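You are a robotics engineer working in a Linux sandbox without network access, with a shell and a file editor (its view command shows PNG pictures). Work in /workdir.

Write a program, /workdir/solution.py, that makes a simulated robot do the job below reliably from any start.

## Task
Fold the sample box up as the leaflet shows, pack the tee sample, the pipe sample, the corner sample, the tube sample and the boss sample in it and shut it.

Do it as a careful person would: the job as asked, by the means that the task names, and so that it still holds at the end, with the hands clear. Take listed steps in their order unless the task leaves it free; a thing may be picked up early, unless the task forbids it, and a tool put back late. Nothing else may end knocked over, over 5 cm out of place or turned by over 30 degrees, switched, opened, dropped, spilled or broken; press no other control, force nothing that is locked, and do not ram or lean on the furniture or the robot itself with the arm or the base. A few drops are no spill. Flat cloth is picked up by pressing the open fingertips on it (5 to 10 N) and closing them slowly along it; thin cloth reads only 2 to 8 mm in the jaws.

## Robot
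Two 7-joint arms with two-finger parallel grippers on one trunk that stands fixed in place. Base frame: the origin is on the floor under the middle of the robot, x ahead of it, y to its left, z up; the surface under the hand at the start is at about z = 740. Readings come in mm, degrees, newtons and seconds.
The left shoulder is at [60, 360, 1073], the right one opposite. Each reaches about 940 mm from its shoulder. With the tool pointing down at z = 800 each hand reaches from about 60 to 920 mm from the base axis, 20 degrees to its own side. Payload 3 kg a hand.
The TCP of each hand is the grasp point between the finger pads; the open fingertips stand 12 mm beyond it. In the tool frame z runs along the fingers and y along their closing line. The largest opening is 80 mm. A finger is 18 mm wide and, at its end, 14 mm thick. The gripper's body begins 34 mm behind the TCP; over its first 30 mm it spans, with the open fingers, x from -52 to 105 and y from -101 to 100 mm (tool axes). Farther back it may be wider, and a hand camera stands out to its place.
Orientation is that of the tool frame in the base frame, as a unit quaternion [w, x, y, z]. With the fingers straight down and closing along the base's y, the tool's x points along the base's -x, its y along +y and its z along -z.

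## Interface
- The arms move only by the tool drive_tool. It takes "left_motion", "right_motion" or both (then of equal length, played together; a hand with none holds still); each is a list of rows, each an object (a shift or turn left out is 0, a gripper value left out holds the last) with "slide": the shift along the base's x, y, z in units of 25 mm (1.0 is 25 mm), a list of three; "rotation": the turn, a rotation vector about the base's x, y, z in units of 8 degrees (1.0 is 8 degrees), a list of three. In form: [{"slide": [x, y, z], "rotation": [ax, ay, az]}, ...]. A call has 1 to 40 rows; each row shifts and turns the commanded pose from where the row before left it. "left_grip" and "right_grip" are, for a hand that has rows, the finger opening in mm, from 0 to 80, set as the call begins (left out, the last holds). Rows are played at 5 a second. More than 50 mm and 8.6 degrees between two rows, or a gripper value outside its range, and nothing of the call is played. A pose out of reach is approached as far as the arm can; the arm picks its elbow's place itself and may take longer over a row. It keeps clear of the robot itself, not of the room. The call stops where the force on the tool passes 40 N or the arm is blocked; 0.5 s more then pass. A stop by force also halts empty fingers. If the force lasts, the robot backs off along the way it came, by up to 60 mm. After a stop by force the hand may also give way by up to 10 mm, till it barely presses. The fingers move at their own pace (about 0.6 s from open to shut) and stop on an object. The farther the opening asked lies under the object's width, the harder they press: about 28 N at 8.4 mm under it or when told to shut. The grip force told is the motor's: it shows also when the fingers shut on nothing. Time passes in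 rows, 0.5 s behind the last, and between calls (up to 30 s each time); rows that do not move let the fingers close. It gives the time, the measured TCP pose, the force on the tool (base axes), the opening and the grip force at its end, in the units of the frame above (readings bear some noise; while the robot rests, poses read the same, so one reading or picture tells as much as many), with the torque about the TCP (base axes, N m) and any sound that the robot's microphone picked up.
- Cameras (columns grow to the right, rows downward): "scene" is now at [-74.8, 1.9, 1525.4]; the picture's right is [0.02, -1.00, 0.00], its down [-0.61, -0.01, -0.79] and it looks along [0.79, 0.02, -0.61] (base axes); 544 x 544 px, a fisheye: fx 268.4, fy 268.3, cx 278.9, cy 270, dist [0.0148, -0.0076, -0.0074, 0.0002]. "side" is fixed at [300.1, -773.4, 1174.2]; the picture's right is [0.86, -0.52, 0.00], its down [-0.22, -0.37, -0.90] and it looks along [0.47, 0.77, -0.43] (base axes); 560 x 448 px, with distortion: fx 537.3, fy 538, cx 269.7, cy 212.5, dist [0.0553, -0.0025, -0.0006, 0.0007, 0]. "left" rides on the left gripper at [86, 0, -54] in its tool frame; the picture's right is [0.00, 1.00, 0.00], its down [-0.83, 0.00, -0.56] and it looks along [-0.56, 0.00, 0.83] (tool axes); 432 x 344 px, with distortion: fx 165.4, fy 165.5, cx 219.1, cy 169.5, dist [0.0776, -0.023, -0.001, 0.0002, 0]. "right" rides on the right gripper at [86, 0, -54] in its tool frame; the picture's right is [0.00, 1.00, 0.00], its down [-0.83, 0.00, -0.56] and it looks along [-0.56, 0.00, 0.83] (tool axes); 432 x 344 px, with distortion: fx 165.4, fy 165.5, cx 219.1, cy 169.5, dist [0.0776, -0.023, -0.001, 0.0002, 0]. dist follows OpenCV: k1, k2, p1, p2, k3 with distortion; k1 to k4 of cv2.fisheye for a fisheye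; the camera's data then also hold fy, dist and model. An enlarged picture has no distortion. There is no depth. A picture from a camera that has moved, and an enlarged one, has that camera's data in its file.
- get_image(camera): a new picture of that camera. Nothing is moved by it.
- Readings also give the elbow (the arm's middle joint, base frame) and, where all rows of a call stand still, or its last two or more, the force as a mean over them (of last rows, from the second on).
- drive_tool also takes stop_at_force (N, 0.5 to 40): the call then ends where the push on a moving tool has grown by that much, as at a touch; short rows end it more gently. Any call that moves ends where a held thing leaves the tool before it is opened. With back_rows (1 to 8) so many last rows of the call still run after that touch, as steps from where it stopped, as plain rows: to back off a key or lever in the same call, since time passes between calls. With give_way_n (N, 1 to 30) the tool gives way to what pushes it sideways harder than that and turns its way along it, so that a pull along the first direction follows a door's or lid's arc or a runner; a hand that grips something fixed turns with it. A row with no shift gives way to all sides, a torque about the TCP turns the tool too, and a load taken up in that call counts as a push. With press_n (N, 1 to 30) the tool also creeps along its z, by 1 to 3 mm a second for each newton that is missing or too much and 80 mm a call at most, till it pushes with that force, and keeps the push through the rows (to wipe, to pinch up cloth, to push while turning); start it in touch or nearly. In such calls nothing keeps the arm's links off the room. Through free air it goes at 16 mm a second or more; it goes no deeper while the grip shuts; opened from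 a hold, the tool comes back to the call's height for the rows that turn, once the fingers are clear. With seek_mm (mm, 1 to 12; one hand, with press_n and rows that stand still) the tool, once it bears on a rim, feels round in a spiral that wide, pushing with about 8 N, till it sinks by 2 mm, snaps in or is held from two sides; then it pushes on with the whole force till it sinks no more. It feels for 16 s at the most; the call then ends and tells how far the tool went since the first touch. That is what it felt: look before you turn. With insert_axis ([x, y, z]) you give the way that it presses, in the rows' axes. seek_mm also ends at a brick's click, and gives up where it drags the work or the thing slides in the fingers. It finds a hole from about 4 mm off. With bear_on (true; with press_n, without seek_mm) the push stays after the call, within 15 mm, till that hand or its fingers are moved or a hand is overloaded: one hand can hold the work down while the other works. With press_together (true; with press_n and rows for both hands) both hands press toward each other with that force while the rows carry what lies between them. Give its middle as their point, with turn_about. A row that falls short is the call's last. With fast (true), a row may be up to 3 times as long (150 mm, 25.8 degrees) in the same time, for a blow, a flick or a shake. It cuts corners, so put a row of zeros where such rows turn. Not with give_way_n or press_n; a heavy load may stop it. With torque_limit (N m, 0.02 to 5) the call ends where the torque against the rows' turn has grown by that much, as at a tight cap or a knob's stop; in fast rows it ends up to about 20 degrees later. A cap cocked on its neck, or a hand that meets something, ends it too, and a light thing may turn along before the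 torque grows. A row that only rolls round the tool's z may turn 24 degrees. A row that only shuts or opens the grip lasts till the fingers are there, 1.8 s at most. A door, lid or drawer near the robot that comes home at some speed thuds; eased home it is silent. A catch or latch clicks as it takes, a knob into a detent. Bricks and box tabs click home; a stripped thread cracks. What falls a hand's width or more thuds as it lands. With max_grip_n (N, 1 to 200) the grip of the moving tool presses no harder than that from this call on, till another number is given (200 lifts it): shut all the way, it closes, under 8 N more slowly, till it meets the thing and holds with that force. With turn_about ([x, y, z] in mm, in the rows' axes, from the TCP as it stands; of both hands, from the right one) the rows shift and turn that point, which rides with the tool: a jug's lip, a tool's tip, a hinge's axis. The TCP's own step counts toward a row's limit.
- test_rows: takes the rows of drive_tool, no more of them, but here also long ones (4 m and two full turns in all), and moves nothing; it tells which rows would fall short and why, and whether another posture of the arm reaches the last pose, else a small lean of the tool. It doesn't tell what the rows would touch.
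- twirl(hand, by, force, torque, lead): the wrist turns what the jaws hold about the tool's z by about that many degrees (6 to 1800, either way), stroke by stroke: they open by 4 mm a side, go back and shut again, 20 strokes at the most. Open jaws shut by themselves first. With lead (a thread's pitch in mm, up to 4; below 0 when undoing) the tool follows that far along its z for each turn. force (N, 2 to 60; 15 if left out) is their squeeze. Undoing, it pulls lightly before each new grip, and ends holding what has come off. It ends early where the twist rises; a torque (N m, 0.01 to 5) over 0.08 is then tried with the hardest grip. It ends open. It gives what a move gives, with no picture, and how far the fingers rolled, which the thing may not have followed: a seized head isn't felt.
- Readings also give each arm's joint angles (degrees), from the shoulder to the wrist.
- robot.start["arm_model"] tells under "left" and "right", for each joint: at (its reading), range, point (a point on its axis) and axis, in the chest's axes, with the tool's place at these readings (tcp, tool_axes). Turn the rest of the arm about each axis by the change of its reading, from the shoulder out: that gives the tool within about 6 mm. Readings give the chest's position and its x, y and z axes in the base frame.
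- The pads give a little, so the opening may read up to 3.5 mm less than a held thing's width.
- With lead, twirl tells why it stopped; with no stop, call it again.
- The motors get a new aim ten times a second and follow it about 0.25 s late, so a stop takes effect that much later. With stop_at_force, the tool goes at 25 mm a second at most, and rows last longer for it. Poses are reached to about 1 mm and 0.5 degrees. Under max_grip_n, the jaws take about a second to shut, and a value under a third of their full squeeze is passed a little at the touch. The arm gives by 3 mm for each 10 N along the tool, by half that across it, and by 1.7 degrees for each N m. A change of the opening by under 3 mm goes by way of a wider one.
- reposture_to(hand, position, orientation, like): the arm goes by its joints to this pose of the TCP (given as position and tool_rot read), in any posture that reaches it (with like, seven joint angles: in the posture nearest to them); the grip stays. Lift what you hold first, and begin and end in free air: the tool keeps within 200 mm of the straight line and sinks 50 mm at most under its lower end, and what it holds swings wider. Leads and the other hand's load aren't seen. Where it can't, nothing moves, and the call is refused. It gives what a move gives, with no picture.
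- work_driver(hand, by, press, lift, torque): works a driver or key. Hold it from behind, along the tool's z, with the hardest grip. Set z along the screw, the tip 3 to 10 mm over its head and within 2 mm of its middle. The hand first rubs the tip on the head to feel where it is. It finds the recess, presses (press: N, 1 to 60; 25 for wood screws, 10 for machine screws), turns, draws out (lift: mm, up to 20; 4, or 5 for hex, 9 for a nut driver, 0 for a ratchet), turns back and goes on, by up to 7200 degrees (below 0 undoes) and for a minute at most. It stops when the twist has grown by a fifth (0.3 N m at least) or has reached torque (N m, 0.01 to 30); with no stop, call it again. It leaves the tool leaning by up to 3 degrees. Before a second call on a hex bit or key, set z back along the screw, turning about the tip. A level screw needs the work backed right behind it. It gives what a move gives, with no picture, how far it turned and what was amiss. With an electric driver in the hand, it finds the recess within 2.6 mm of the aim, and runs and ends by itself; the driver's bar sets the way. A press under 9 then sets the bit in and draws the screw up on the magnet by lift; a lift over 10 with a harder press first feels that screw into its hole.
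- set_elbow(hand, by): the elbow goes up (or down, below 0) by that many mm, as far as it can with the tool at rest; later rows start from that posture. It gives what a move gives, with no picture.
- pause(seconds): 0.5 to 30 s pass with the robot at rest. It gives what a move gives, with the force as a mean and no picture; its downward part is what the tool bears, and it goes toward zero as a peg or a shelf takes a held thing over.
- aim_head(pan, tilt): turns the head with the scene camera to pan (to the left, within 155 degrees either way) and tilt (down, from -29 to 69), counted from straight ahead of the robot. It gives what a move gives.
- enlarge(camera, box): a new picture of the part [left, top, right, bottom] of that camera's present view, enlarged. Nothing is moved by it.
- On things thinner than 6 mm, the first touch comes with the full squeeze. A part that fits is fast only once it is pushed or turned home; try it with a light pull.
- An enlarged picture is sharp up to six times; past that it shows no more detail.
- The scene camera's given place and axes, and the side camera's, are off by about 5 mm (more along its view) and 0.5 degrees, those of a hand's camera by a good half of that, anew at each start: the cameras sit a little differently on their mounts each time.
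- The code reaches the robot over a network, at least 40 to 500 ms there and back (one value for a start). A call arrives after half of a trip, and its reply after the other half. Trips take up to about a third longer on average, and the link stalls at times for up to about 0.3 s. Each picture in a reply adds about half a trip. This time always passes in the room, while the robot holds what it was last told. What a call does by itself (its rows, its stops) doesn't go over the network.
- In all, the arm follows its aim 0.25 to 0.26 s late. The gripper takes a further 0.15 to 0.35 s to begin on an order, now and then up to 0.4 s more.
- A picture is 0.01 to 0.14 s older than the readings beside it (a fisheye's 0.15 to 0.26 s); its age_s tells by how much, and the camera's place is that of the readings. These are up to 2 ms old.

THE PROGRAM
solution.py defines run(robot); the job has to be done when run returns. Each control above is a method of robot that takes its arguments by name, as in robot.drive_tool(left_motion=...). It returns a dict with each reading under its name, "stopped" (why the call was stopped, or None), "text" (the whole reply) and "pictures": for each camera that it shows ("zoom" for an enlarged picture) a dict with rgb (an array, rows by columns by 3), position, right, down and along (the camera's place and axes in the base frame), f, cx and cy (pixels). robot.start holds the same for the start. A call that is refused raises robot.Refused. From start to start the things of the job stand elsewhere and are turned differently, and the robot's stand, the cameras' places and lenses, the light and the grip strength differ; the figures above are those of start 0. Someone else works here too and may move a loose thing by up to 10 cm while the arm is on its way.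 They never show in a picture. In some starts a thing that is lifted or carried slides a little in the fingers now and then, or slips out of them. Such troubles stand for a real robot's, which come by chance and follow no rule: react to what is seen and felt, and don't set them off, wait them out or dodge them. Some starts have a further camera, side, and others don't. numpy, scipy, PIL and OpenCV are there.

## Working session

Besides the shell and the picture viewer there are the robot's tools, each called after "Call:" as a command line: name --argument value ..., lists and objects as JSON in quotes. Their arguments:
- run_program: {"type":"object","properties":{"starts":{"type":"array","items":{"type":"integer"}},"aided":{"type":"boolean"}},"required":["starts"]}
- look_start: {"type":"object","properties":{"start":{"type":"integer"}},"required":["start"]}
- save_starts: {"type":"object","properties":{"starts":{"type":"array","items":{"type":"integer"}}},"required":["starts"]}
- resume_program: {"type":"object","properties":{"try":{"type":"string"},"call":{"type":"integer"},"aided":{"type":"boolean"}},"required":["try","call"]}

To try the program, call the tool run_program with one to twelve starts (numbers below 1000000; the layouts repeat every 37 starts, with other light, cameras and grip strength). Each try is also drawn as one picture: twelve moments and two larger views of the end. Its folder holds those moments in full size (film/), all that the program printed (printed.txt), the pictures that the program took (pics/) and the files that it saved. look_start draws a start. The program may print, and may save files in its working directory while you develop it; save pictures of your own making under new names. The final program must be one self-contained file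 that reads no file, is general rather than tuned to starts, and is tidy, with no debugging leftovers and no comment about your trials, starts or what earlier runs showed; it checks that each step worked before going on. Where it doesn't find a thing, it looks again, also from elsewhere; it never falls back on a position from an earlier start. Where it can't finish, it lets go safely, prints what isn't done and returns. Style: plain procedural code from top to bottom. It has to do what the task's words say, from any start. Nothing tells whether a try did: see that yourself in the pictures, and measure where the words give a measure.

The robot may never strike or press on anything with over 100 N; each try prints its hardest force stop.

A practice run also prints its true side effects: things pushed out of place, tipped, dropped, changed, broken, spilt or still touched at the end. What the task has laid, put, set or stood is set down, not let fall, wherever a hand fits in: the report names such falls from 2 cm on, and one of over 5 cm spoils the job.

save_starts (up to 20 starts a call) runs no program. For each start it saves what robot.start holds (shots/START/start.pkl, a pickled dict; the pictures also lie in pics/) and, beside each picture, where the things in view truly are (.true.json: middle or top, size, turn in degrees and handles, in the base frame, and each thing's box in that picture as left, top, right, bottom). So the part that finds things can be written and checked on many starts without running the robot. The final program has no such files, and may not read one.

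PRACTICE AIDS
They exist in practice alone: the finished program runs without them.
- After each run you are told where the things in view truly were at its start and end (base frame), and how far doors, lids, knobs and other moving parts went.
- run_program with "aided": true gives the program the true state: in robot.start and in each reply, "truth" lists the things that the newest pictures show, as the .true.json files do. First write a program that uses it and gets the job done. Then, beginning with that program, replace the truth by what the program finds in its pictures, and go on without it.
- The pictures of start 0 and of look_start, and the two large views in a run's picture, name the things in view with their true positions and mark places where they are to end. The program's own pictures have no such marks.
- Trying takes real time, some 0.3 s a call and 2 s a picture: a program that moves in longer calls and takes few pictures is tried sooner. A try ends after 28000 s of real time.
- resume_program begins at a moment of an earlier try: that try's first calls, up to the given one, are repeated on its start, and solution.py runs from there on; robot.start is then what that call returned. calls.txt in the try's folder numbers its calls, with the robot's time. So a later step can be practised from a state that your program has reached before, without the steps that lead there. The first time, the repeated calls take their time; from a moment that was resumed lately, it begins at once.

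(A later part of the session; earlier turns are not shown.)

Call:
run_program --starts '[0]' --aided true

```text
start 0: the program ran to its end; ended at 2 s after 6 calls; force stops 0; side effects: none; picture: runs/003_start0/film.png
truly, at the start (base frame, mm): sample box middle [706.0, -92.0, 741.0], turned 170.0 degrees; tee sample middle [576.0, 105.0, 755.0], turned -93.0 degrees; sample box inside top [706.0, -94.0, 743.0], turned 170.0 degrees; pipe sample middle [629.0, 189.0, 755.0], turned -41.0 degrees; corner sample middle [736.0, 311.0, 755.0], turned -138.0 degrees; tube sample middle [830.0, 137.0, 755.0], turned 88.0 degrees; boss sample middle [748.0, 146.0, 754.0], turned 169.0 degrees; sample box back wall middle [688.0, -198.0, 741.0], turned to -0.0 degrees (shut 90.0, open 0.0); sample box right back ear middle [573.0, -178.0, 741.0], turned to 0.0 degrees (shut 90.0, open 0.0); sample box right side middle [590.0, -73.0, 741.0], turned to 0.0 degrees (shut 90.0, open 0.0); sample box lid middle [671.0, -299.0, 741.0], turned to 0.0 degrees (shut 90.0, open 0.0); sample box right lid wing middle [565.0, -284.0, 741.0], turned to 0.0 degrees (shut 90.0, open 0.0); sample box left back ear middle [804.0, -217.0, 741.0], turned to 0.0 degrees (shut 90.0, open 0.0); sample box left side middle [821.0, -112.0, 741.0], turned to 0.0 degrees (shut 90.0, open 0.0); sample box left lid wing middle [776.0, -320.0, 741.0], turned to 0.0 degrees (shut 90.0, open 0.0); sample box front wall middle [724.0, 13.0, 741.0], turned to -0.0 degrees (shut 90.0, open 0.0)
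truly, at the end (base frame, mm): sample box middle [706.0, -92.0, 741.0], turned 170.0 degrees; tee sample middle [576.0, 105.0, 755.0], turned -93.0 degrees; sample box inside top [706.0, -94.0, 743.0], turned 170.0 degrees; pipe sample middle [629.0, 189.0, 755.0], turned -41.0 degrees; corner sample middle [736.0, 311.0, 755.0], turned -138.0 degrees; tube sample middle [830.0, 137.0, 755.0], turned 88.0 degrees; boss sample middle [748.0, 146.0, 754.0], turned 169.0 degrees; sample box back wall middle [688.0, -198.0, 741.0], turned to -0.0 degrees (shut 90.0, open 0.0); sample box right back ear middle [573.0, -178.0, 741.0], turned to 0.0 degrees (shut 90.0, open 0.0); sample box right side middle [590.0, -73.0, 741.0], turned to 0.0 degrees (shut 90.0, open 0.0); sample box lid middle [671.0, -299.0, 741.0], turned to 0.0 degrees (shut 90.0, open 0.0); sample box right lid wing middle [565.0, -284.0, 741.0], turned to 0.0 degrees (shut 90.0, open 0.0); sample box left back ear middle [804.0, -217.0, 741.0], turned to 0.0 degrees (shut 90.0, open 0.0); sample box left side middle [821.0, -112.0, 741.0], turned to 0.0 degrees (shut 90.0, open 0.0); sample box left lid wing middle [776.0, -320.0, 741.0], turned to 0.0 degrees (shut 90.0, open 0.0); sample box front wall middle [724.0, 13.0, 741.0], turned to -0.0 degrees (shut 90.0, open 0.0)
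truly, parts that move: sample box back wall turns from 90 (shut) to 0 (open) degrees: -0 at the start, -0 to -0 on the way, -0 at the end; sample box right back ear turns from 90 (shut) to 0 (open) degrees: 0 at the start, 0 to 0 on the way, 0 at the end; sample box right side turns from 90 (shut) to 0 (open) degrees: 0 at the start, 0 to 0 on the way, 0 at the end; sample box lid turns from 90 (shut) to 0 (open) degrees: 0 at the start, 0 to 0 on the way, 0 at the end; sample box right lid wing turns from 90 (shut) to 0 (open) degrees: 0 at the start, 0 to 0 on the way, 0 at the end; sample box left back ear turns from 90 (shut) to 0 (open) degrees: 0 at the start, 0 to 0 on the way, 0 at the end; sample box left side turns from 90 (shut) to 0 (open) degrees: 0 at the start, 0 to 0 on the way, 0 at the end; sample box left lid wing turns from 90 (shut) to 0 (open) degrees: 0 at the start, 0 to 0 on the way, 0 at the end
leaf zoom {'position': array([ 300.1, -773.4, 1174.2]), 'right': array([ 0.8552, -0.5183,  0.    ]), 'down': array([-0.2222, -0.3667, -0.9034]), 'along': array([ 0.4682,  0.7726, -0.4288]), 'f': 1096.5, 'cx': -41.5, 'cy': 369.0, 'age_s': 0.091, 'rgb': (445, 560, 3)}
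leaf1 zoom {'position': array([ 300.1, -773.4, 1174.2]), 'right': array([ 0.8552, -0.5183,  0.    ]), 'down': array([-0.2222, -0.3667, -0.9034]), 'along': array([ 0.4682,  0.7726, -0.4288]), 'f': 2679.1, 'cx': -352.4, 'cy': 803.5, 'age_s': 0.071, 'rgb': (445, 560, 3)}
leaf2 zoom {'position': array([ 300.1, -773.4, 1174.2]), 'right': array([ 0.8552, -0.5183,  0.    ]), 'down': array([-0.2222, -0.3667, -0.9034]), 'along': array([ 0.4682,  0.7726, -0.4288]), 'f': 2014.5, 'cx': -545.1, 'cy': 564.7, 'age_s': 0.117, 'rgb': (445, 560, 3)}
blank zoom {'position': array([ 300.1, -773.4, 1174.2]), 'right': array([ 0.8552, -0.5183,  0.    ]), 'down': array([-0.2222, -0.3667, -0.9034]), 'along': array([ 0.4682,  0.7726, -0.4288]), 'f': 1079.8, 'cx': 219.8, 'cy': 73.1, 'age_s': 0.087, 'rgb': (445, 560, 3)}
blankr zoom {'position': array([ 555.5, -177. , 1098.6]), 'right': array([3.0e-04, 1.0e+00, 1.3e-03]), 'down': array([ 0.8257, -0.001 ,  0.564 ]), 'along': array([ 0.564 ,  0.0009, -0.8257]), 'f': 266.0, 'cx': 214.7, 'cy': 261.6, 'age_s': 0.043, 'rgb': (343, 432, 3)}
leafr zoom {'position': array([ 555.6, -177. , 1098.6]), 'right': array([4.0e-04, 1.0e+00, 1.3e-03]), 'down': array([ 0.8257, -0.0011,  0.564 ]), 'along': array([ 0.564 ,  0.0009, -0.8257]), 'f': 431.8, 'cx': 127.0, 'cy': -43.5, 'age_s': 0.05, 'rgb': (343, 432, 3)}
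2.61 times; it has an f, cx and cy of its own
['Refused', '__class__', '__delattr__', '__dict__', '__dir__', '__doc__', '__eq__', '__firstlineno__', '__format__', '__ge__', '__getattr__', '__getattribute__', '__getstate__', '__gt__', '__hash__', '__init__', '__init_subclass__', '__le__', '__lt__', '__module__', '__ne__', '__new__', '__reduce__', '__reduce_ex__', '__repr__', '__setattr__', '__sizeof__', '__static_attributes__', '__str__', '__subclasshook__', '__weakref__', '_answer', '_n', 'start']
```

```bash
cd /workdir; ls -R runs; cat runs/*/calls.txt; cat > t1.py <<'E'
import json,glob,pickle,numpy as np
for s in range(37):
    T={}
    for f in sorted(glob.glob(f'shots/{s}/pics/*.true.json')):
        for t in json.load(open(f))['things']:
            T[t['name']]=t
    d=pickle.load(open(f'shots/{s}/start.pkl','rb'))
    b=T['sample box']; c=np.array(b['centre']); l=np.array(T['sample box lid']['centre'])
    print(s, len(T), b['centre'],b['yaw'],b['size'], 'lid dir %.0f'%np.degrees(np.arctan2(*(l-c)[1::-1])), list(d['pictures']), d['chest position'], d['left_position'], d['right_position'],d['head pan, tilt'])
E
python3 t1.py
```

```text
runs:
003_start0

runs/003_start0:
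blank_zoom.png
blankr_zoom.png
calls.txt
film
film.png
leaf1_zoom.png
leaf2_zoom.png
leaf_zoom.png
leafr_zoom.png
pics
printed.txt
solution.py

runs/003_start0/film:
00_0s.png
01_0s.png
02_0s.png
03_0s.png
04_0s.png
05_0s.png
06_2s.png
07_2s.png
08_2s.png
09_2s.png
10_2s.png
11_2s.png

runs/003_start0/pics:
000_left.json
000_left.png
000_right.json
000_right.png
000_scene.json
000_scene.png
000_side.json
000_side.png
001_zoom.json
001_zoom.png
002_zoom.json
002_zoom.png
003_zoom.json
003_zoom.png
004_zoom.json
004_zoom.png
005_zoom.json
005_zoom.png
006_zoom.json
006_zoom.png
1 0.1 s enlarge
2 0.5 s enlarge
3 0.9 s enlarge
4 1.2 s enlarge
5 1.6 s enlarge
6 2.0 s enlarge
0 16 [706.0, -92.0, 741.0] 170.0 [183.0, 163.0, 3.0] lid dir -100 ['scene', 'right', 'left', 'side'] [0.0, 0.0, 1072.9] [549.0, 305.4, 1049.1] [641.1, -177.2, 1044.8] [1.2, 37.8]
1 16 [530.0, -255.0, 741.0] -150.0 [183.0, 163.0, 3.0] lid dir -60 ['scene', 'right', 'left', 'side'] [-0.0, 0.2, 1072.9] [583.4, 175.4, 1074.7] [548.1, -359.5, 1004.4] [-23.1, 33.8]
2 16 [638.0, -89.0, 741.0] -173.0 [183.0, 163.0, 3.0] lid dir -83 ['scene', 'right', 'left', 'side'] [0.0, 0.0, 1072.9] [428.4, 318.3, 993.7] [639.5, -171.6, 976.4] [14.1, 41.3]Traceback (most recent call last):
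  File "/workdir/t1.py", line 8, in <module>
    b=T['sample box']; c=np.array(b['centre']); l=np.array(T['sample box lid']['centre'])
                                                           ~^^^^^^^^^^^^^^^^^^
KeyError: 'sample box lid'
```

```bash
cd /workdir; cat > t1.py <<'E'
import json,glob,pickle,numpy as np
for s in range(37):
    T={}
    for f in sorted(glob.glob(f'shots/{s}/pics/*.true.json')):
        for t in json.load(open(f))['things']:
            T[t['name']]=t
    d=pickle.load(open(f'shots/{s}/start.pkl','rb'))
    b=T['sample box']; c=np.array(b['centre'])
    print(s, len(T), b['centre'],b['yaw'],b['size'], len(d['pictures']), d['left_position'], d['right_position'],d['head pan, tilt'], [k[11:] for k in T if 'moves' in T[k]] if s<9 else '')
E
python3 t1.py
```

```text
0 16 [706.0, -92.0, 741.0] 170.0 [183.0, 163.0, 3.0] 4 [549.0, 305.4, 1049.1] [641.1, -177.2, 1044.8] [1.2, 37.8] ['back wall', 'right back ear', 'right side', 'lid', 'right lid wing', 'left back ear', 'left side', 'left lid wing', 'front wall']
1 16 [530.0, -255.0, 741.0] -150.0 [183.0, 163.0, 3.0] 4 [583.4, 175.4, 1074.7] [548.1, -359.5, 1004.4] [-23.1, 33.8] ['back wall', 'right back ear', 'lid', 'right side', 'right lid wing', 'left back ear', 'left lid wing', 'left side', 'lid flap']
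2 16 [638.0, -89.0, 741.0] -173.0 [183.0, 163.0, 3.0] 4 [428.4, 318.3, 993.7] [639.5, -171.6, 976.4] [14.1, 41.3] ['back wall', 'right back ear', 'lid', 'left back ear', 'right side', 'left side', 'right lid wing', 'left lid wing', 'front wall']
3 16 [625.0, -304.0, 741.0] -179.0 [183.0, 163.0, 3.0] 4 [530.1, 114.1, 987.2] [557.6, -259.4, 988.5] [-26.0, 48.2] ['right side', 'right front ear', 'front wall', 'wall top', 'inner wall', 'right back ear', 'back wall', 'left side', 'left front ear']
4 16 [579.0, -86.0, 741.0] -168.0 [183.0, 163.0, 3.0] 4 [591.0, 282.9, 1063.3] [612.2, -167.7, 1009.8] [6.4, 28.8] ['back wall', 'left back ear', 'lid', 'left side', 'right back ear', 'left lid wing', 'right side', 'right lid wing', 'front wall']
5 16 [588.0, -163.0, 741.0] 149.0 [183.0, 163.0, 3.0] 4 [525.7, 204.4, 1007.1] [562.1, -232.9, 977.0] [3.6, 54.6] ['back wall', 'left back ear', 'left side', 'right back ear', 'lid', 'right side', 'left lid wing', 'front wall', 'right lid wing']
6 16 [601.0, -142.0, 741.0] -25.0 [183.0, 163.0, 3.0] 4 [475.9, 292.4, 999.6] [511.4, -95.0, 1016.8] [0.4, 43.9] ['left side', 'left back ear', 'left front ear', 'back wall', 'front wall', 'wall top', 'inner wall', 'left lid wing', 'right side']
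7 16 [716.0, -190.0, 741.0] 160.0 [183.0, 163.0, 3.0] 4 [659.4, 232.0, 985.9] [532.6, -181.7, 1068.0] [21.7, 44.3] ['right back ear', 'right side', 'right front ear', 'right lid wing', 'back wall', 'inner wall', 'wall top', 'lid', 'front wall']
8 16 [617.0, -108.0, 741.0] -152.0 [183.0, 163.0, 3.0] 4 [467.6, 250.9, 973.1] [557.1, -195.4, 975.5] [10.5, 41.4] ['right side', 'right back ear', 'back wall', 'right front ear', 'right lid wing', 'front wall', 'lid', 'wall top', 'left side']
9 16 [546.0, -191.0, 741.0] -162.0 [183.0, 163.0, 3.0] 4 [587.7, 311.4, 1038.3] [636.6, -266.9, 1041.4] [16.9, 30.1] 
10 16 [580.0, -180.0, 741.0] -178.0 [183.0, 163.0, 3.0] 4 [543.7, 209.0, 1029.6] [495.5, -186.8, 1034.9] [28.4, 57.4] 
11 16 [663.0, -128.0, 741.0] -169.0 [183.0, 163.0, 3.0] 4 [470.7, 269.5, 973.6] [663.5, -150.1, 995.8] [14.8, 41.0] 
12 16 [548.0, -118.0, 741.0] -177.0 [183.0, 163.0, 3.0] 4 [474.4, 308.7, 977.1] [547.7, -109.0, 1023.4] [9.9, 42.8] 
13 16 [682.0, -104.0, 741.0] 173.0 [183.0, 163.0, 3.0] 4 [610.9, 327.3, 982.6] [640.4, -126.2, 1028.4] [9.5, 27.8] 
14 16 [587.0, -118.0, 741.0] -162.0 [183.0, 163.0, 3.0] 4 [505.5, 300.2, 1054.2] [608.0, -133.6, 1048.2] [10.1, 51.4] 
15 16 [663.0, -192.0, 741.0] 141.0 [183.0, 163.0, 3.0] 4 [517.3, 270.8, 1051.4] [510.8, -236.8, 1008.2] [2.7, 50.4] 
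16 16 [683.0, -81.0, 741.0] 179.0 [183.0, 163.0, 3.0] 4 [433.9, 287.9, 979.0] [552.5, -165.8, 1050.0] [5.9, 38.5] 
17 16 [707.0, -117.0, 741.0] 172.0 [183.0, 163.0, 3.0] 4 [581.0, 337.7, 989.6] [630.4, -267.3, 985.8] [-20.0, 68.8] 
18 16 [605.0, -190.0, 741.0] -176.0 [183.0, 163.0, 3.0] 4 [608.9, 318.0, 1071.5] [533.6, -230.7, 988.0] [5.1, 53.1] 
19 16 [682.0, -243.0, 741.0] -174.0 [183.0, 163.0, 3.0] 4 [519.2, 123.8, 1007.4] [536.9, -331.9, 1009.3] [-16.8, 28.7] 
20 16 [580.0, -202.0, 741.0] 153.0 [183.0, 163.0, 3.0] 4 [545.9, 238.7, 1046.1] [563.7, -301.0, 972.1] [-12.1, 48.5] 
21 16 [646.0, -227.0, 741.0] 168.0 [183.0, 163.0, 3.0] 4 [573.2, 227.9, 972.9] [540.2, -269.7, 1081.4] [-17.8, 52.5] 
22 16 [687.0, -266.0, 741.0] 155.0 [183.0, 163.0, 3.0] 4 [657.5, 221.8, 1064.4] [587.6, -333.1, 973.2] [-12.2, 54.7] 
23 16 [644.0, -185.0, 741.0] -166.0 [183.0, 163.0, 3.0] 4 [475.6, 226.3, 1058.5] [642.9, -242.8, 1031.7] [4.7, 50.2] 
24 16 [630.0, -190.0, 741.0] -147.0 [183.0, 163.0, 3.0] 4 [630.3, 272.5, 1018.8] [568.6, -238.2, 1031.9] [4.2, 48.0] 
25 16 [675.0, -276.0, 741.0] -152.0 [183.0, 163.0, 3.0] 4 [569.0, 231.8, 1056.7] [566.4, -215.2, 1077.2] [0.8, 48.5] 
26 16 [644.0, -242.0, 741.0] -159.0 [183.0, 163.0, 3.0] 4 [619.5, 234.5, 994.0] [563.4, -294.0, 1079.3] [-21.0, 32.4] 
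27 16 [655.0, -172.0, 741.0] -2.0 [183.0, 163.0, 3.0] 4 [524.4, 324.2, 1071.7] [554.6, -138.9, 1030.5] [2.3, 48.0] 
28 16 [553.0, -264.0, 741.0] 169.0 [183.0, 163.0, 3.0] 4 [554.7, 201.8, 1018.8] [591.8, -329.6, 987.9] [-25.2, 62.2] 
29 16 [620.0, -215.0, 741.0] 171.0 [183.0, 163.0, 3.0] 4 [650.0, 225.6, 1031.9] [640.3, -277.1, 1069.8] [23.7, 67.7] 
30 16 [667.0, -138.0, 741.0] -171.0 [183.0, 163.0, 3.0] 4 [592.2, 315.7, 977.6] [605.2, -182.0, 1040.3] [-5.9, 53.9] 
31 16 [551.0, -154.0, 741.0] -173.0 [183.0, 163.0, 3.0] 4 [524.4, 286.3, 977.5] [646.0, -210.8, 1075.9] [-5.6, 41.1] 
32 16 [544.0, -64.0, 741.0] -162.0 [183.0, 163.0, 3.0] 4 [541.0, 330.0, 986.7] [552.0, -111.0, 1020.5] [24.8, 45.7] 
33 16 [671.0, -164.0, 741.0] 148.0 [183.0, 163.0, 3.0] 4 [584.6, 286.3, 977.9] [483.6, -172.0, 1059.8] [-7.9, 37.9] 
34 16 [615.0, -236.0, 741.0] 178.0 [183.0, 163.0, 3.0] 4 [554.0, 209.9, 1057.6] [484.2, -253.8, 1040.8] [-0.6, 44.5] 
35 16 [640.0, -252.0, 741.0] 179.0 [183.0, 163.0, 3.0] 4 [626.8, 278.5, 971.8] [579.9, -313.4, 1029.0] [-24.6, 53.1] 
36 16 [698.0, -105.0, 741.0] 174.0 [183.0, 163.0, 3.0] 4 [445.5, 331.6, 1005.1] [499.4, -162.3, 1028.9] [0.4, 51.3] 
```

View /workdir/runs/003_start0/leaf_zoom.png

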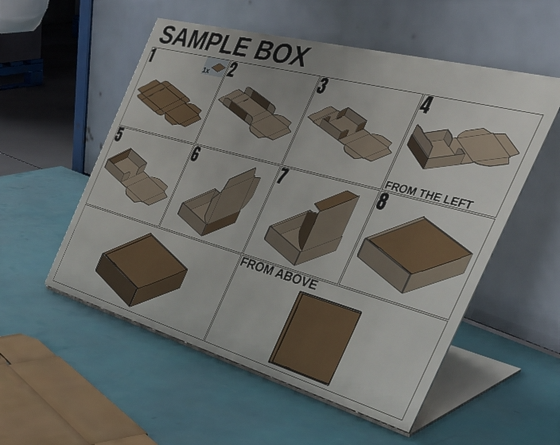

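View /workdir/runs/003_start0/blank_zoom.png

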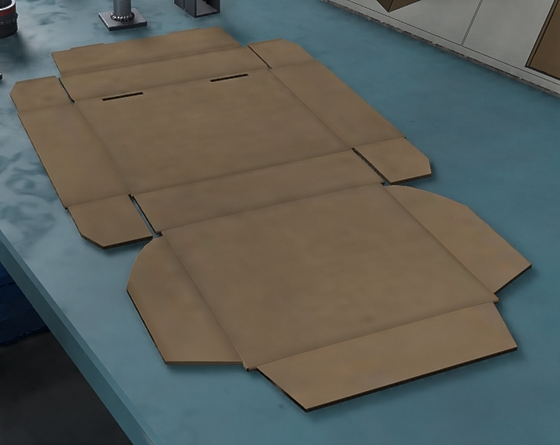

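View /workdir/runs/003_start0/blankr_zoom.png

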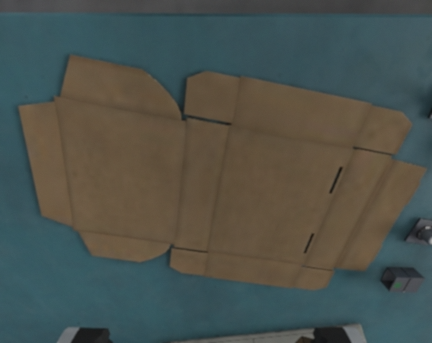

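```bash
cd /workdir; cat > solution.py <<'E'
import numpy as np, pickle, cv2
from PIL import Image
def run(robot):
    boxes={'1':(352,60,400,98),'2':(388,62,436,102),'3':(428,70,478,110),'4':(476,78,545,125),'5':(340,90,390,130),'6':(372,98,422,146),'7':(410,105,468,158),'8':(452,118,520,170),'a':(335,135,392,178),'b':(400,155,470,215)}
    for n,b in boxes.items():
        r=robot.enlarge(camera='side',box=list(b))
        Image.fromarray(r['pictures']['zoom']['rgb']).save(f'step{n}.png')
E
```

```text
(no output)
```

Call:
run_program --starts '[0]' --aided true

```text
start 0: the program ran to its end; ended at 4 s after 10 calls; force stops 0; side effects: none; picture: runs/004_start0/film.png
truly, at the start (base frame, mm): sample box middle [706.0, -92.0, 741.0], turned 170.0 degrees; tee sample middle [576.0, 105.0, 755.0], turned -93.0 degrees; sample box inside top [706.0, -94.0, 743.0], turned 170.0 degrees; pipe sample middle [629.0, 189.0, 755.0], turned -41.0 degrees; corner sample middle [736.0, 311.0, 755.0], turned -138.0 degrees; tube sample middle [830.0, 137.0, 755.0], turned 88.0 degrees; boss sample middle [748.0, 146.0, 754.0], turned 169.0 degrees; sample box back wall middle [688.0, -198.0, 741.0], turned to -0.0 degrees (shut 90.0, open 0.0); sample box right back ear middle [573.0, -178.0, 741.0], turned to 0.0 degrees (shut 90.0, open 0.0); sample box right side middle [590.0, -73.0, 741.0], turned to 0.0 degrees (shut 90.0, open 0.0); sample box lid middle [671.0, -299.0, 741.0], turned to 0.0 degrees (shut 90.0, open 0.0); sample box right lid wing middle [565.0, -284.0, 741.0], turned to 0.0 degrees (shut 90.0, open 0.0); sample box left back ear middle [804.0, -217.0, 741.0], turned to 0.0 degrees (shut 90.0, open 0.0); sample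 box left side middle [821.0, -112.0, 741.0], turned to 0.0 degrees (shut 90.0, open 0.0); sample box left lid wing middle [776.0, -320.0, 741.0], turned to 0.0 degrees (shut 90.0, open 0.0); sample box front wall middle [724.0, 13.0, 741.0], turned to -0.0 degrees (shut 90.0, open 0.0)
truly, at the end (base frame, mm): sample box middle [706.0, -92.0, 741.0], turned 170.0 degrees; tee sample middle [576.0, 105.0, 755.0], turned -93.0 degrees; sample box inside top [706.0, -94.0, 743.0], turned 170.0 degrees; pipe sample middle [629.0, 189.0, 755.0], turned -41.0 degrees; corner sample middle [736.0, 311.0, 755.0], turned -138.0 degrees; tube sample middle [830.0, 137.0, 755.0], turned 88.0 degrees; boss sample middle [748.0, 146.0, 754.0], turned 169.0 degrees; sample box back wall middle [688.0, -198.0, 741.0], turned to -0.0 degrees (shut 90.0, open 0.0); sample box right back ear middle [573.0, -178.0, 741.0], turned to 0.0 degrees (shut 90.0, open 0.0); sample box right side middle [590.0, -73.0, 741.0], turned to 0.0 degrees (shut 90.0, open 0.0); sample box lid middle [671.0, -299.0, 741.0], turned to 0.0 degrees (shut 90.0, open 0.0); sample box right lid wing middle [565.0, -284.0, 741.0], turned to 0.0 degrees (shut 90.0, open 0.0); sample box left back ear middle [804.0, -217.0, 741.0], turned to 0.0 degrees (shut 90.0, open 0.0); sample box left side middle [821.0, -112.0, 741.0], turned to 0.0 degrees (shut 90.0, open 0.0); sample box left lid wing middle [776.0, -320.0, 741.0], turned to 0.0 degrees (shut 90.0, open 0.0); sample box front wall middle [724.0, 13.0, 741.0], turned to -0.0 degrees (shut 90.0, open 0.0)
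truly, parts that move: sample box back wall turns from 90 (shut) to 0 (open) degrees: -0 at the start, -0 to -0 on the way, -0 at the end; sample box right back ear turns from 90 (shut) to 0 (open) degrees: 0 at the start, 0 to 0 on the way, 0 at the end; sample box right side turns from 90 (shut) to 0 (open) degrees: 0 at the start, 0 to 0 on the way, 0 at the end; sample box lid turns from 90 (shut) to 0 (open) degrees: 0 at the start, 0 to 0 on the way, 0 at the end; sample box right lid wing turns from 90 (shut) to 0 (open) degrees: 0 at the start, 0 to 0 on the way, 0 at the end; sample box left back ear turns from 90 (shut) to 0 (open) degrees: 0 at the start, 0 to 0 on the way, 0 at the end; sample box left side turns from 90 (shut) to 0 (open) degrees: 0 at the start, 0 to 0 on the way, 0 at the end; sample box left lid wing turns from 90 (shut) to 0 (open) degrees: 0 at the start, 0 to 0 on the way, 0 at the end
```

```bash
cd /workdir; d=$(ls -d runs/* | tail -1); python3 - <<E
from PIL import Image
for k,ns in enumerate(['123456','78ab']):
    W=Image.new('RGB',(3*560,2*445))
    for i,n in enumerate(ns):
        W.paste(Image.open('$d/step%s.png'%n).point(lambda v:min(255,v*1.7)),((i%3)*560,(i//3)*445))
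    W.save(f'pics/steps{k}.png')
E
```

```text
(no output)
```

View /workdir/pics/steps0.png

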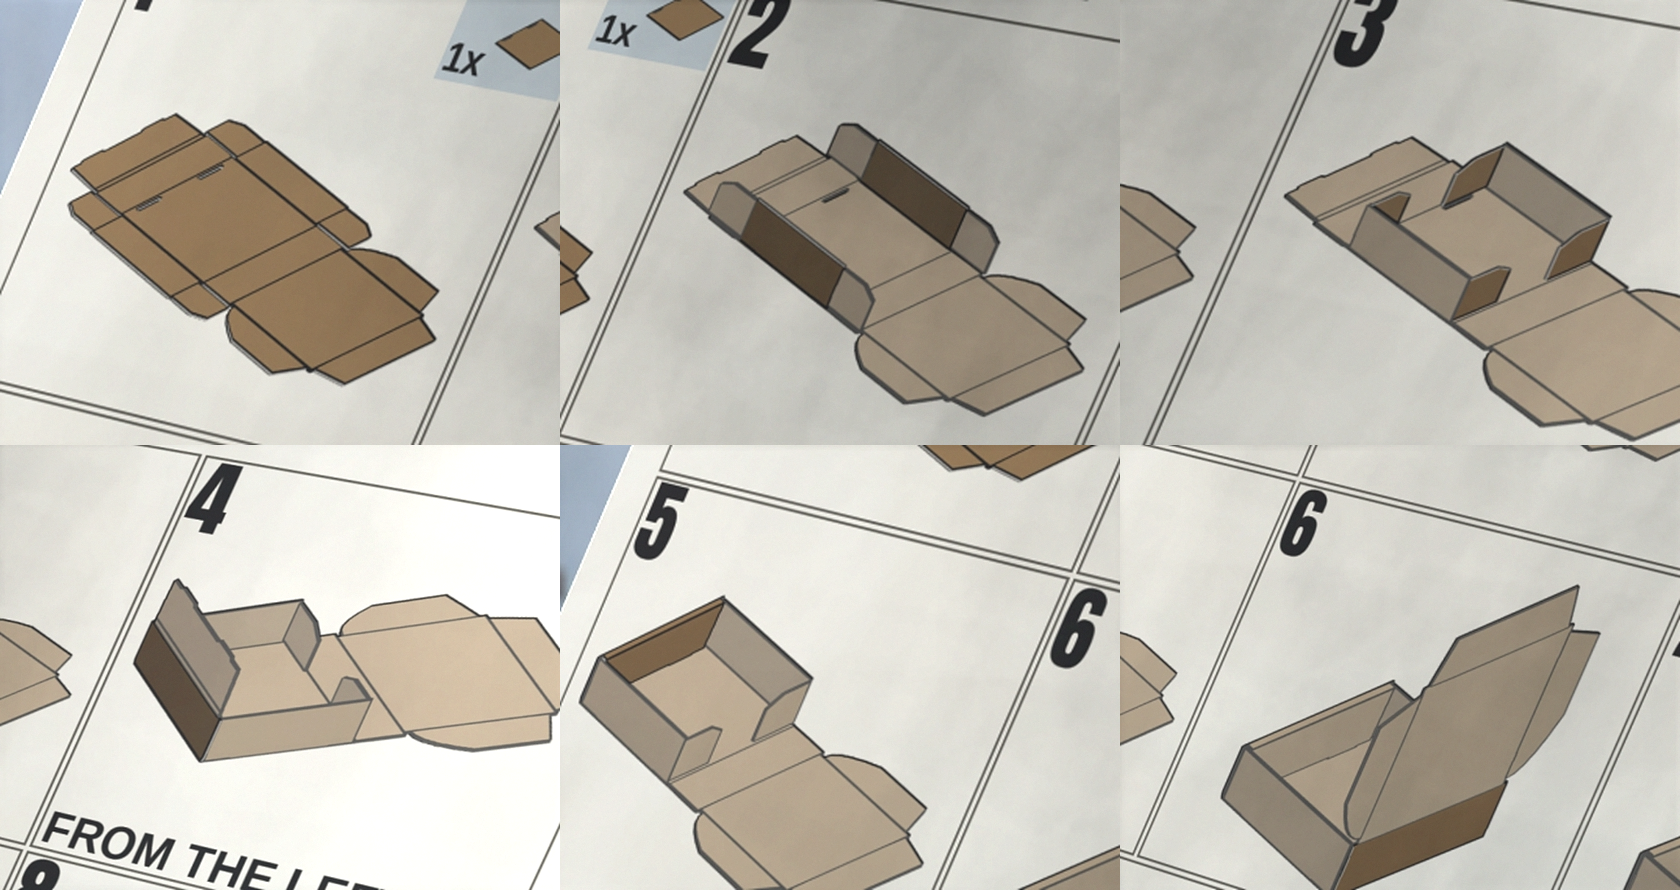

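View /workdir/pics/steps1.png

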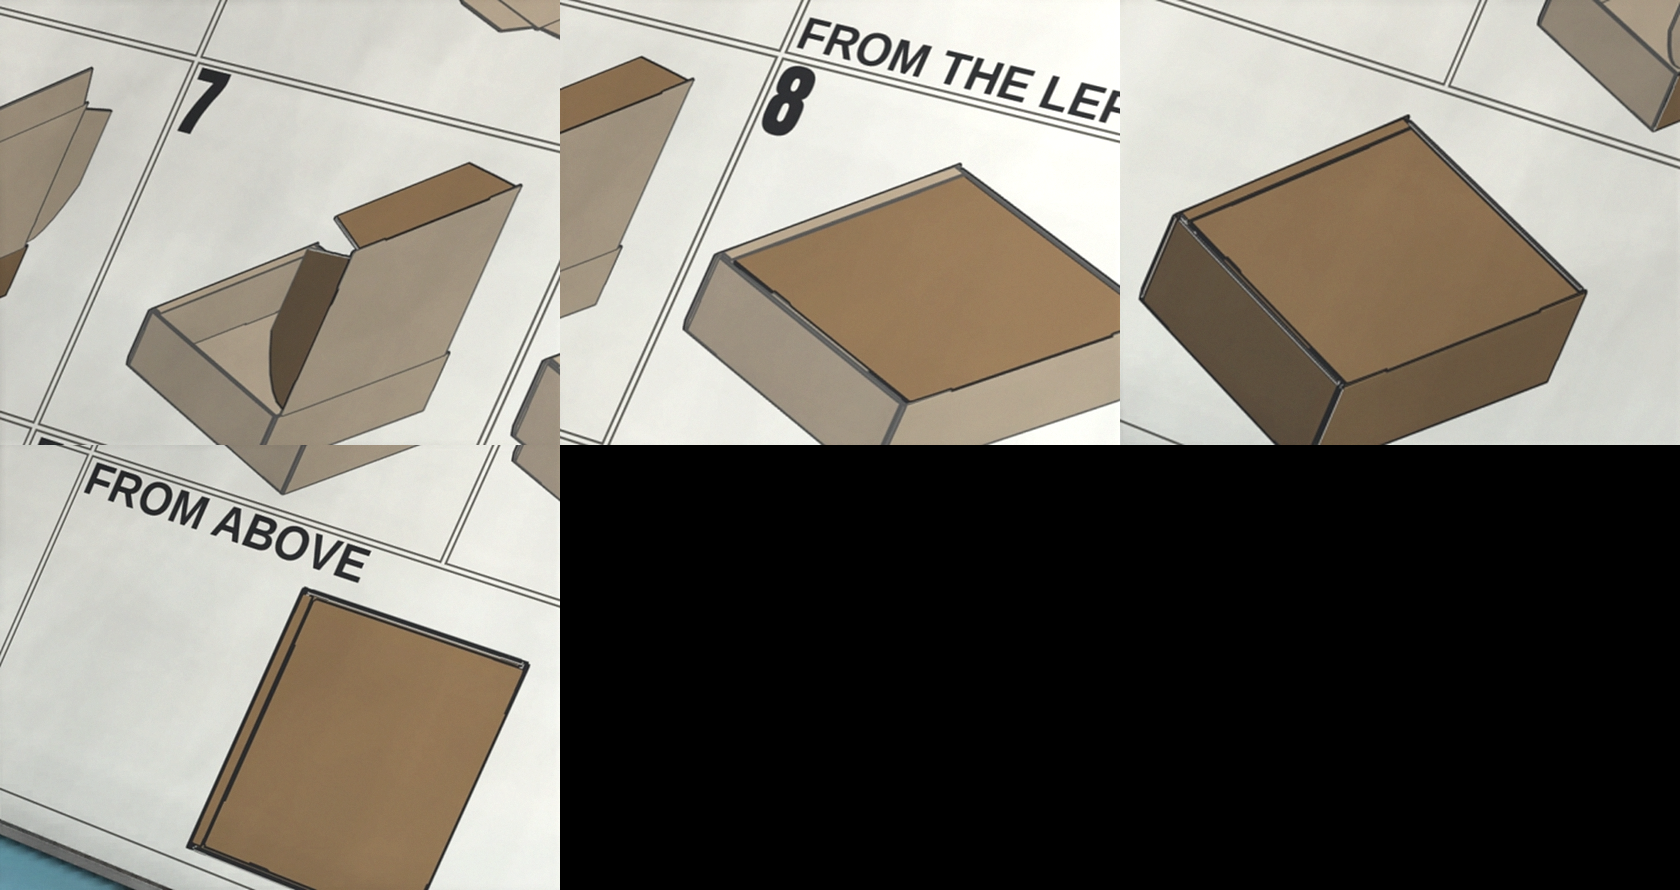

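```bash
cd /workdir; cat > t1.py <<'E'
import json,glob,pickle,numpy as np
from collections import defaultdict
A=defaultdict(lambda:defaultdict(list))
for s in range(37):
    T={}
    for f in sorted(glob.glob(f'shots/{s}/pics/*.true.json')):
        for t in json.load(open(f))['things']:
            T[t['name']]=t
    b=T['sample box']; c=np.array(b['centre']); a=np.radians(b['yaw'])
    R=np.array([[np.cos(a),-np.sin(a),0],[np.sin(a),np.cos(a),0],[0,0,1]])
    for k,t in T.items():
        if not k.startswith('sample box '): continue
        for q in ('centre','pivot','top'):
            if q in t: A[k][q].append(R.T@(np.array(t[q])-c))
        if 'axis' in t: A[k]['axis'].append(R.T@np.array(t['axis']))
        if 'handles' in t: A[k]['h'].append(R.T@(np.array(t['handles'][0])-c))
        if 'shut_open' in t: A[k]['so'].append(np.array(t['shut_open']+[t['now']]))
for k,v in A.items():
    print(k[11:],len(v['centre']),{q:np.round(np.mean(x,0),1).tolist() for q,x in v.items() if len(x)})
E
python3 t1.py
cat > t2.py <<'E'
from PIL import Image
W=Image.new('RGB',(3*560,2*448))
for i,s in enumerate([6,27,1,15,22,32]):
    W.paste(Image.open(f'shots/{s}/pics/000_side.png'),((i%3)*560,(i//3)*448))
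W.save(f'pics/sc0.png')
E
python3 t2.py
```

```text
inside 0 {'top': [0.1, 1.6, 2.0]}
back wall 37 {'centre': [0.2, 107.3, 0.0], 'pivot': [0.1, 81.6, 0.0], 'axis': [1.0, -0.0, 0.0], 'so': [90.0, 0.0, 0.0]}
right back ear 34 {'centre': [117.1, 106.7, 0.0], 'pivot': [117.7, 78.2, 0.0], 'axis': [1.0, 0.0, 0.0], 'h': [112.8, 128.7, 0.0], 'so': [90.0, 0.0, 0.0]}
right side 35 {'centre': [117.3, -0.0, 0.0], 'pivot': [91.5, -0.1, 0.0], 'axis': [-0.0, -1.0, 0.0], 'so': [90.0, 0.0, 0.0]}
lid 28 {'centre': [0.1, 209.3, 0.0], 'pivot': [0.1, 132.6, 0.0], 'axis': [1.0, -0.0, 0.0], 'so': [90.0, 0.0, 0.0]}
right lid wing 25 {'centre': [106.7, 212.4, 0.0], 'pivot': [87.0, 209.3, 0.0], 'axis': [-0.0, -1.0, 0.0], 'h': [122.1, 224.3, 0.0], 'so': [90.0, 0.0, 0.0]}
left back ear 24 {'centre': [-116.9, 106.8, 0.0], 'pivot': [-117.7, 78.1, 0.0], 'axis': [1.0, -0.0, 0.0], 'h': [-106.6, 128.7, 0.0], 'so': [90.0, 0.0, 0.0]}
left side 29 {'centre': [-117.1, -0.0, 0.0], 'pivot': [-91.4, 0.2, 0.0], 'axis': [0.0, 1.0, 0.0], 'so': [90.0, 0.0, 0.0]}
left lid wing 15 {'centre': [-106.3, 212.7, 0.0], 'pivot': [-86.6, 209.5, 0.0], 'axis': [0.0, 1.0, 0.0], 'h': [-121.7, 224.6, 0.0], 'so': [90.0, 0.0, 0.0]}
front wall 32 {'centre': [-0.0, -107.3, 0.0], 'pivot': [0.1, -81.6, 0.0], 'axis': [-1.0, 0.0, 0.0], 'so': [90.0, 0.0, 0.0]}
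lid flap 7 {'centre': [0.5, 306.6, 0.0], 'pivot': [0.6, 285.5, 0.0], 'axis': [1.0, -0.0, 0.0], 'h': [0.6, 320.5, 0.0], 'so': [90.0, 0.0, 0.0]}
right front ear 22 {'centre': [117.1, -107.5, 0.0], 'pivot': [117.9, -78.2, 0.0], 'axis': [-1.0, -0.0, 0.0], 'h': [112.9, -130.2, 0.0], 'so': [90.0, 0.0, 0.0]}
wall top 20 {'centre': [0.2, -136.2, 0.0], 'pivot': [0.1, -132.6, 0.0], 'axis': [-1.0, 0.0, 0.0], 'so': [90.0, 0.0, 0.0]}
inner wall 13 {'centre': [0.1, -164.5, 0.0], 'pivot': [-0.1, -139.3, 0.0], 'axis': [-1.0, 0.0, 0.0], 'h': [0.2, -181.6, 0.0], 'so': [90.0, 0.0, 0.0]}
left front ear 11 {'centre': [-117.0, -107.4, 0.0], 'pivot': [-117.7, -78.1, 0.0], 'axis': [-1.0, 0.0, 0.0], 'h': [-106.8, -130.2, 0.0], 'so': [90.0, 0.0, 0.0]}
```

View /workdir/pics/sc0.png

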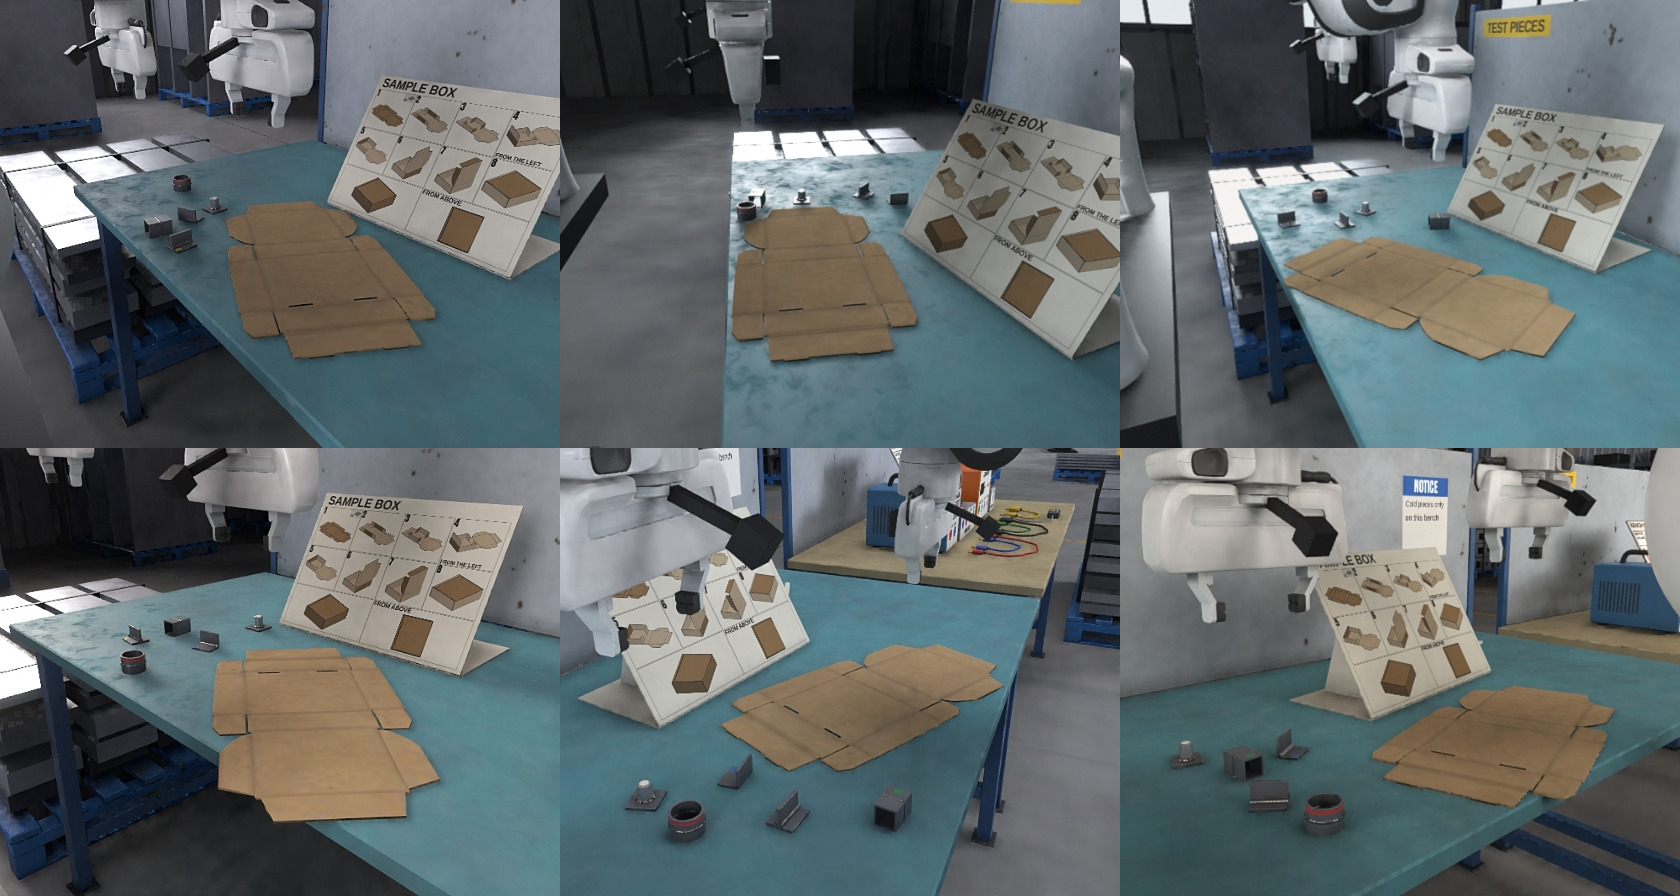

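```bash
cd /workdir; mkdir -p dev; cat > dev/lib.py <<'E'
import numpy as np, cv2, pickle
from scipy.spatial.transform import Rotation as Rot
from PIL import Image
np.set_printoptions(precision=1,suppress=True,linewidth=200)
class S: pass
def init(robot):
    S.robot=robot; S.r=robot.start; S.cmd={h:measured(h) for h in ('left','right')}; S.n=0
    S.T={}
    note_truth(robot.start)
def note_truth(r):
    t=r.get('truth')
    if not t: return
    if isinstance(t,dict): t=t.get('things',t)
    for x in t: S.T[x['name'].replace('sample box ','')]=x
    if 'sample box' in S.T:
        b=S.T['sample box']; S.c=np.array([b['centre'][0],b['centre'][1],740.]); S.B=Rot.from_euler('z',b['yaw'],degrees=True).as_matrix()
def measured(h):
    q=S.r[h+'_tool_rot']
    return np.array(S.r[h+'_position'],float),Rot.from_quat([q[1],q[2],q[3],q[0]]).as_matrix()
def W(p): return S.c+S.B@np.array(p,float)
def toB(p): return S.B.T@(np.array(p,float)-S.c)
def rv(ax,deg): return Rot.from_rotvec(np.array(ax,float)/np.linalg.norm(ax)*np.radians(deg)).as_matrix()
def frame(x,z=(0,0,-1)):
    z=np.array(z,float); z/=np.linalg.norm(z); x=np.array(x,float); x=x-z*(x@z); x/=np.linalg.norm(x)
    return np.column_stack([x,np.cross(z,x),z])
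def P(tip,R):
    "fingertip pose in box frame -> TCP pose in base"
    R=S.B@R
    return W(tip)-12*R[:,2],R
def steps(a,b,mm,deg):
    return max(1,int(np.ceil(max(np.linalg.norm(b[0]-a[0])/mm,np.degrees(Rot.from_matrix(b[1]@a[1].T).magnitude())/deg)-1e-6)))
def move(left=None,right=None,mm=30,deg=7,lg=None,rg=None,hold=0,**kw):
    paths={h:(p if isinstance(p,list) else [p]) for h,p in (('left',left),('right',right)) if p is not None}
    n=max(len(p) for p in paths.values())
    for h in paths: paths[h]=paths[h]+[paths[h][-1]]*(n-len(paths[h]))
    rows={h:[] for h in paths}; cur={h:S.cmd[h] for h in paths}
    for i in range(n):
        k=max(steps(cur[h],paths[h][i],mm,deg) for h in paths)
        for h in paths:
            b=paths[h][i]; a=cur[h]
            rows[h]+=[{'slide':((b[0]-a[0])/k/25).tolist(),'rotation':(Rot.from_matrix(b[1]@a[1].T).as_rotvec(degrees=True)/k/8).tolist()}]*k
            cur[h]=b
    for h in paths: rows[h]+=[{'slide':[0,0,0]}]*hold
    N=len(rows[h])
    for i in range(0,N,40):
        args={h+'_motion':rows[h][i:i+40] for h in paths}
        if lg is not None: args['left_grip']=lg
        if rg is not None: args['right_grip']=rg
        S.r=S.robot.drive_tool(**args,**kw)
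        if S.r['stopped']: break
    for h in paths: S.cmd[h]=measured(h) if S.r['stopped'] or 'press_n' in kw else cur[h]
    if S.r['stopped']: print('  stopped:',S.r['stopped'])
    extra=[l for l in S.r['text'].split('\n') if not l.startswith(('t:','left_','right_','chest','head'))]
    if extra: print('  text:',' | '.join(extra)[:400])
    return S.r
def tip(h):
    p,R=measured(h); return toB(p+12*R[:,2])
def rep(tag=''):
    s=f"{tag} t={S.r['t']:.1f}"
    for h in ('left','right'):
        s+=f" | {h[0]} tip {tip(h)} F {S.B.T@np.array(S.r[h+'_force'])} e {S.B.T@(measured(h)[0]-S.cmd[h][0])} w {S.r[h+'_gripper_width']}"
    print(s)
def project(pic,X):
    X=np.atleast_2d(X)-pic['position']; x=X@pic['right']; y=X@pic['down']; z=X@pic['along']
    d=pic.get('dist'); 
    if pic.get('model')=='fisheye':
        r=np.hypot(x,y); t=np.arctan2(r,z); td=t*(1+d[0]*t**2+d[1]*t**4+d[2]*t**6+d[3]*t**8); a=x*td/np.maximum(r,1e-9); b=y*td/np.maximum(r,1e-9)
    else:
        a=x/z; b=y/z
        if d is not None:
            r2=a*a+b*b; k=1+d[0]*r2+d[1]*r2**2+d[4]*r2**3
            a,b=a*k+2*d[2]*a*b+d[3]*(r2+2*a*a),b*k+d[2]*(r2+2*b*b)+2*d[3]*a*b
    return np.column_stack([pic['f']*a+pic['cx'],pic.get('fy',pic['f'])*b+pic['cy']])
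def zoom(cam,pts,name=None):
    uv=project(S.robot.start['pictures'][cam] if cam in S.robot.start['pictures'] else S.pics[cam],np.array(pts))
    h,w={'side':(448,560),'scene':(544,544)}[cam]
    box=[int(max(0,uv[:,0].min())),int(max(0,uv[:,1].min())),int(min(w,uv[:,0].max())),int(min(h,uv[:,1].max()))]
    r=S.robot.enlarge(camera=cam,box=box)
    if name: Image.fromarray(r['pictures']['zoom']['rgb']).save(name+'.png')
    return r
def look(tag,cam='side',lim=(-150,150,-190,190,0,130)):
    S.n+=1
    r=zoom(cam,[W([u,v,z]) for u in lim[:2] for v in lim[2:4] for z in lim[4:]],f'v{S.n:02d}_{tag}')
    t=r.get('truth') or []
    if isinstance(t,dict): t=t.get('things',t)
    print(f'  [{S.n} {tag}]',{x['name'].replace('sample box ',''):x['now'] for x in t if 'now' in x},[(toB(x['centre']),x['yaw'],x['tilt']) for x in t if x['name']=='sample box'])
    return r
E
cat > mk.sh <<'E'
#!/bin/bash
cd /workdir; cat dev/lib.py dev/$1.py > solution.py
E
chmod +x mk.sh
cat > dev/e1.py <<'E'
def run(robot):
    init(robot)
    print(type(robot.start['truth']), len(robot.start['truth']))
    # camera straight down over the blank
    R=frame([1,0,0]); R=R@rv([0,1,0],34.3)
    print(S.B@R@np.array([-.564,0,.826]))
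    out={}
    for v in (-90,60,220):
        cam=np.array([0,v,230.]); 
        move(right=(W(cam)-S.B@R@np.array([86,0,-54.]),S.B@R),hold=1)
        rep(); print(S.r.keys(), list(S.r['pictures']))
        r=robot.get_image(camera='right'); out[v]=r['pictures']['right']
        for k,b in enumerate(([100,40,332,170],[100,160,332,300])):
            r=robot.enlarge(camera='right',box=b); out[v,k]=r['pictures']['zoom']
    pickle.dump(out,open('blank.pkl','wb'))
    print(S.r['text'])
    move(right=P([0,0,60],frame([1,0,0])),rg=0)
    move(right=P([0,0,-2],frame([1,0,0])),mm=2,stop_at_force=3); rep('touch base'); print(S.r['text'])
    move(right=P([0,0,30],frame([1,0,0])))
    look('hand',lim=(-40,110,-110,110,0,150))
    look('tip',lim=(-20,20,-20,20,20,80))
    move(right=P([0,-230,30],frame([1,0,0])))
    move(right=P([0,-230,6],frame([1,0,0])))
    move(right=P([0,-230,-4],frame([1,0,0])),mm=1,stop_at_force=2); rep('touch table')
    move(right=S.cmd['right'],hold=3); rep('still')
    for z in (2,1,0,-1,-2,-3):
        move(right=P([0,-230,z],frame([1,0,0])),hold=3); rep(f'z{z}')
    move(right=P([0,0,60],frame([0,1,0])))
    look('hand',lim=(-110,110,-40,110,30,180))
    look('tip',lim=(-20,20,-20,20,50,110))
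    move(right=P([0,0,60],frame([0,1,0])),rg=40,hold=5)
    look('tip',lim=(-40,40,-20,20,50,110))
E
./mk.sh e1
```

```text
(no output)
```

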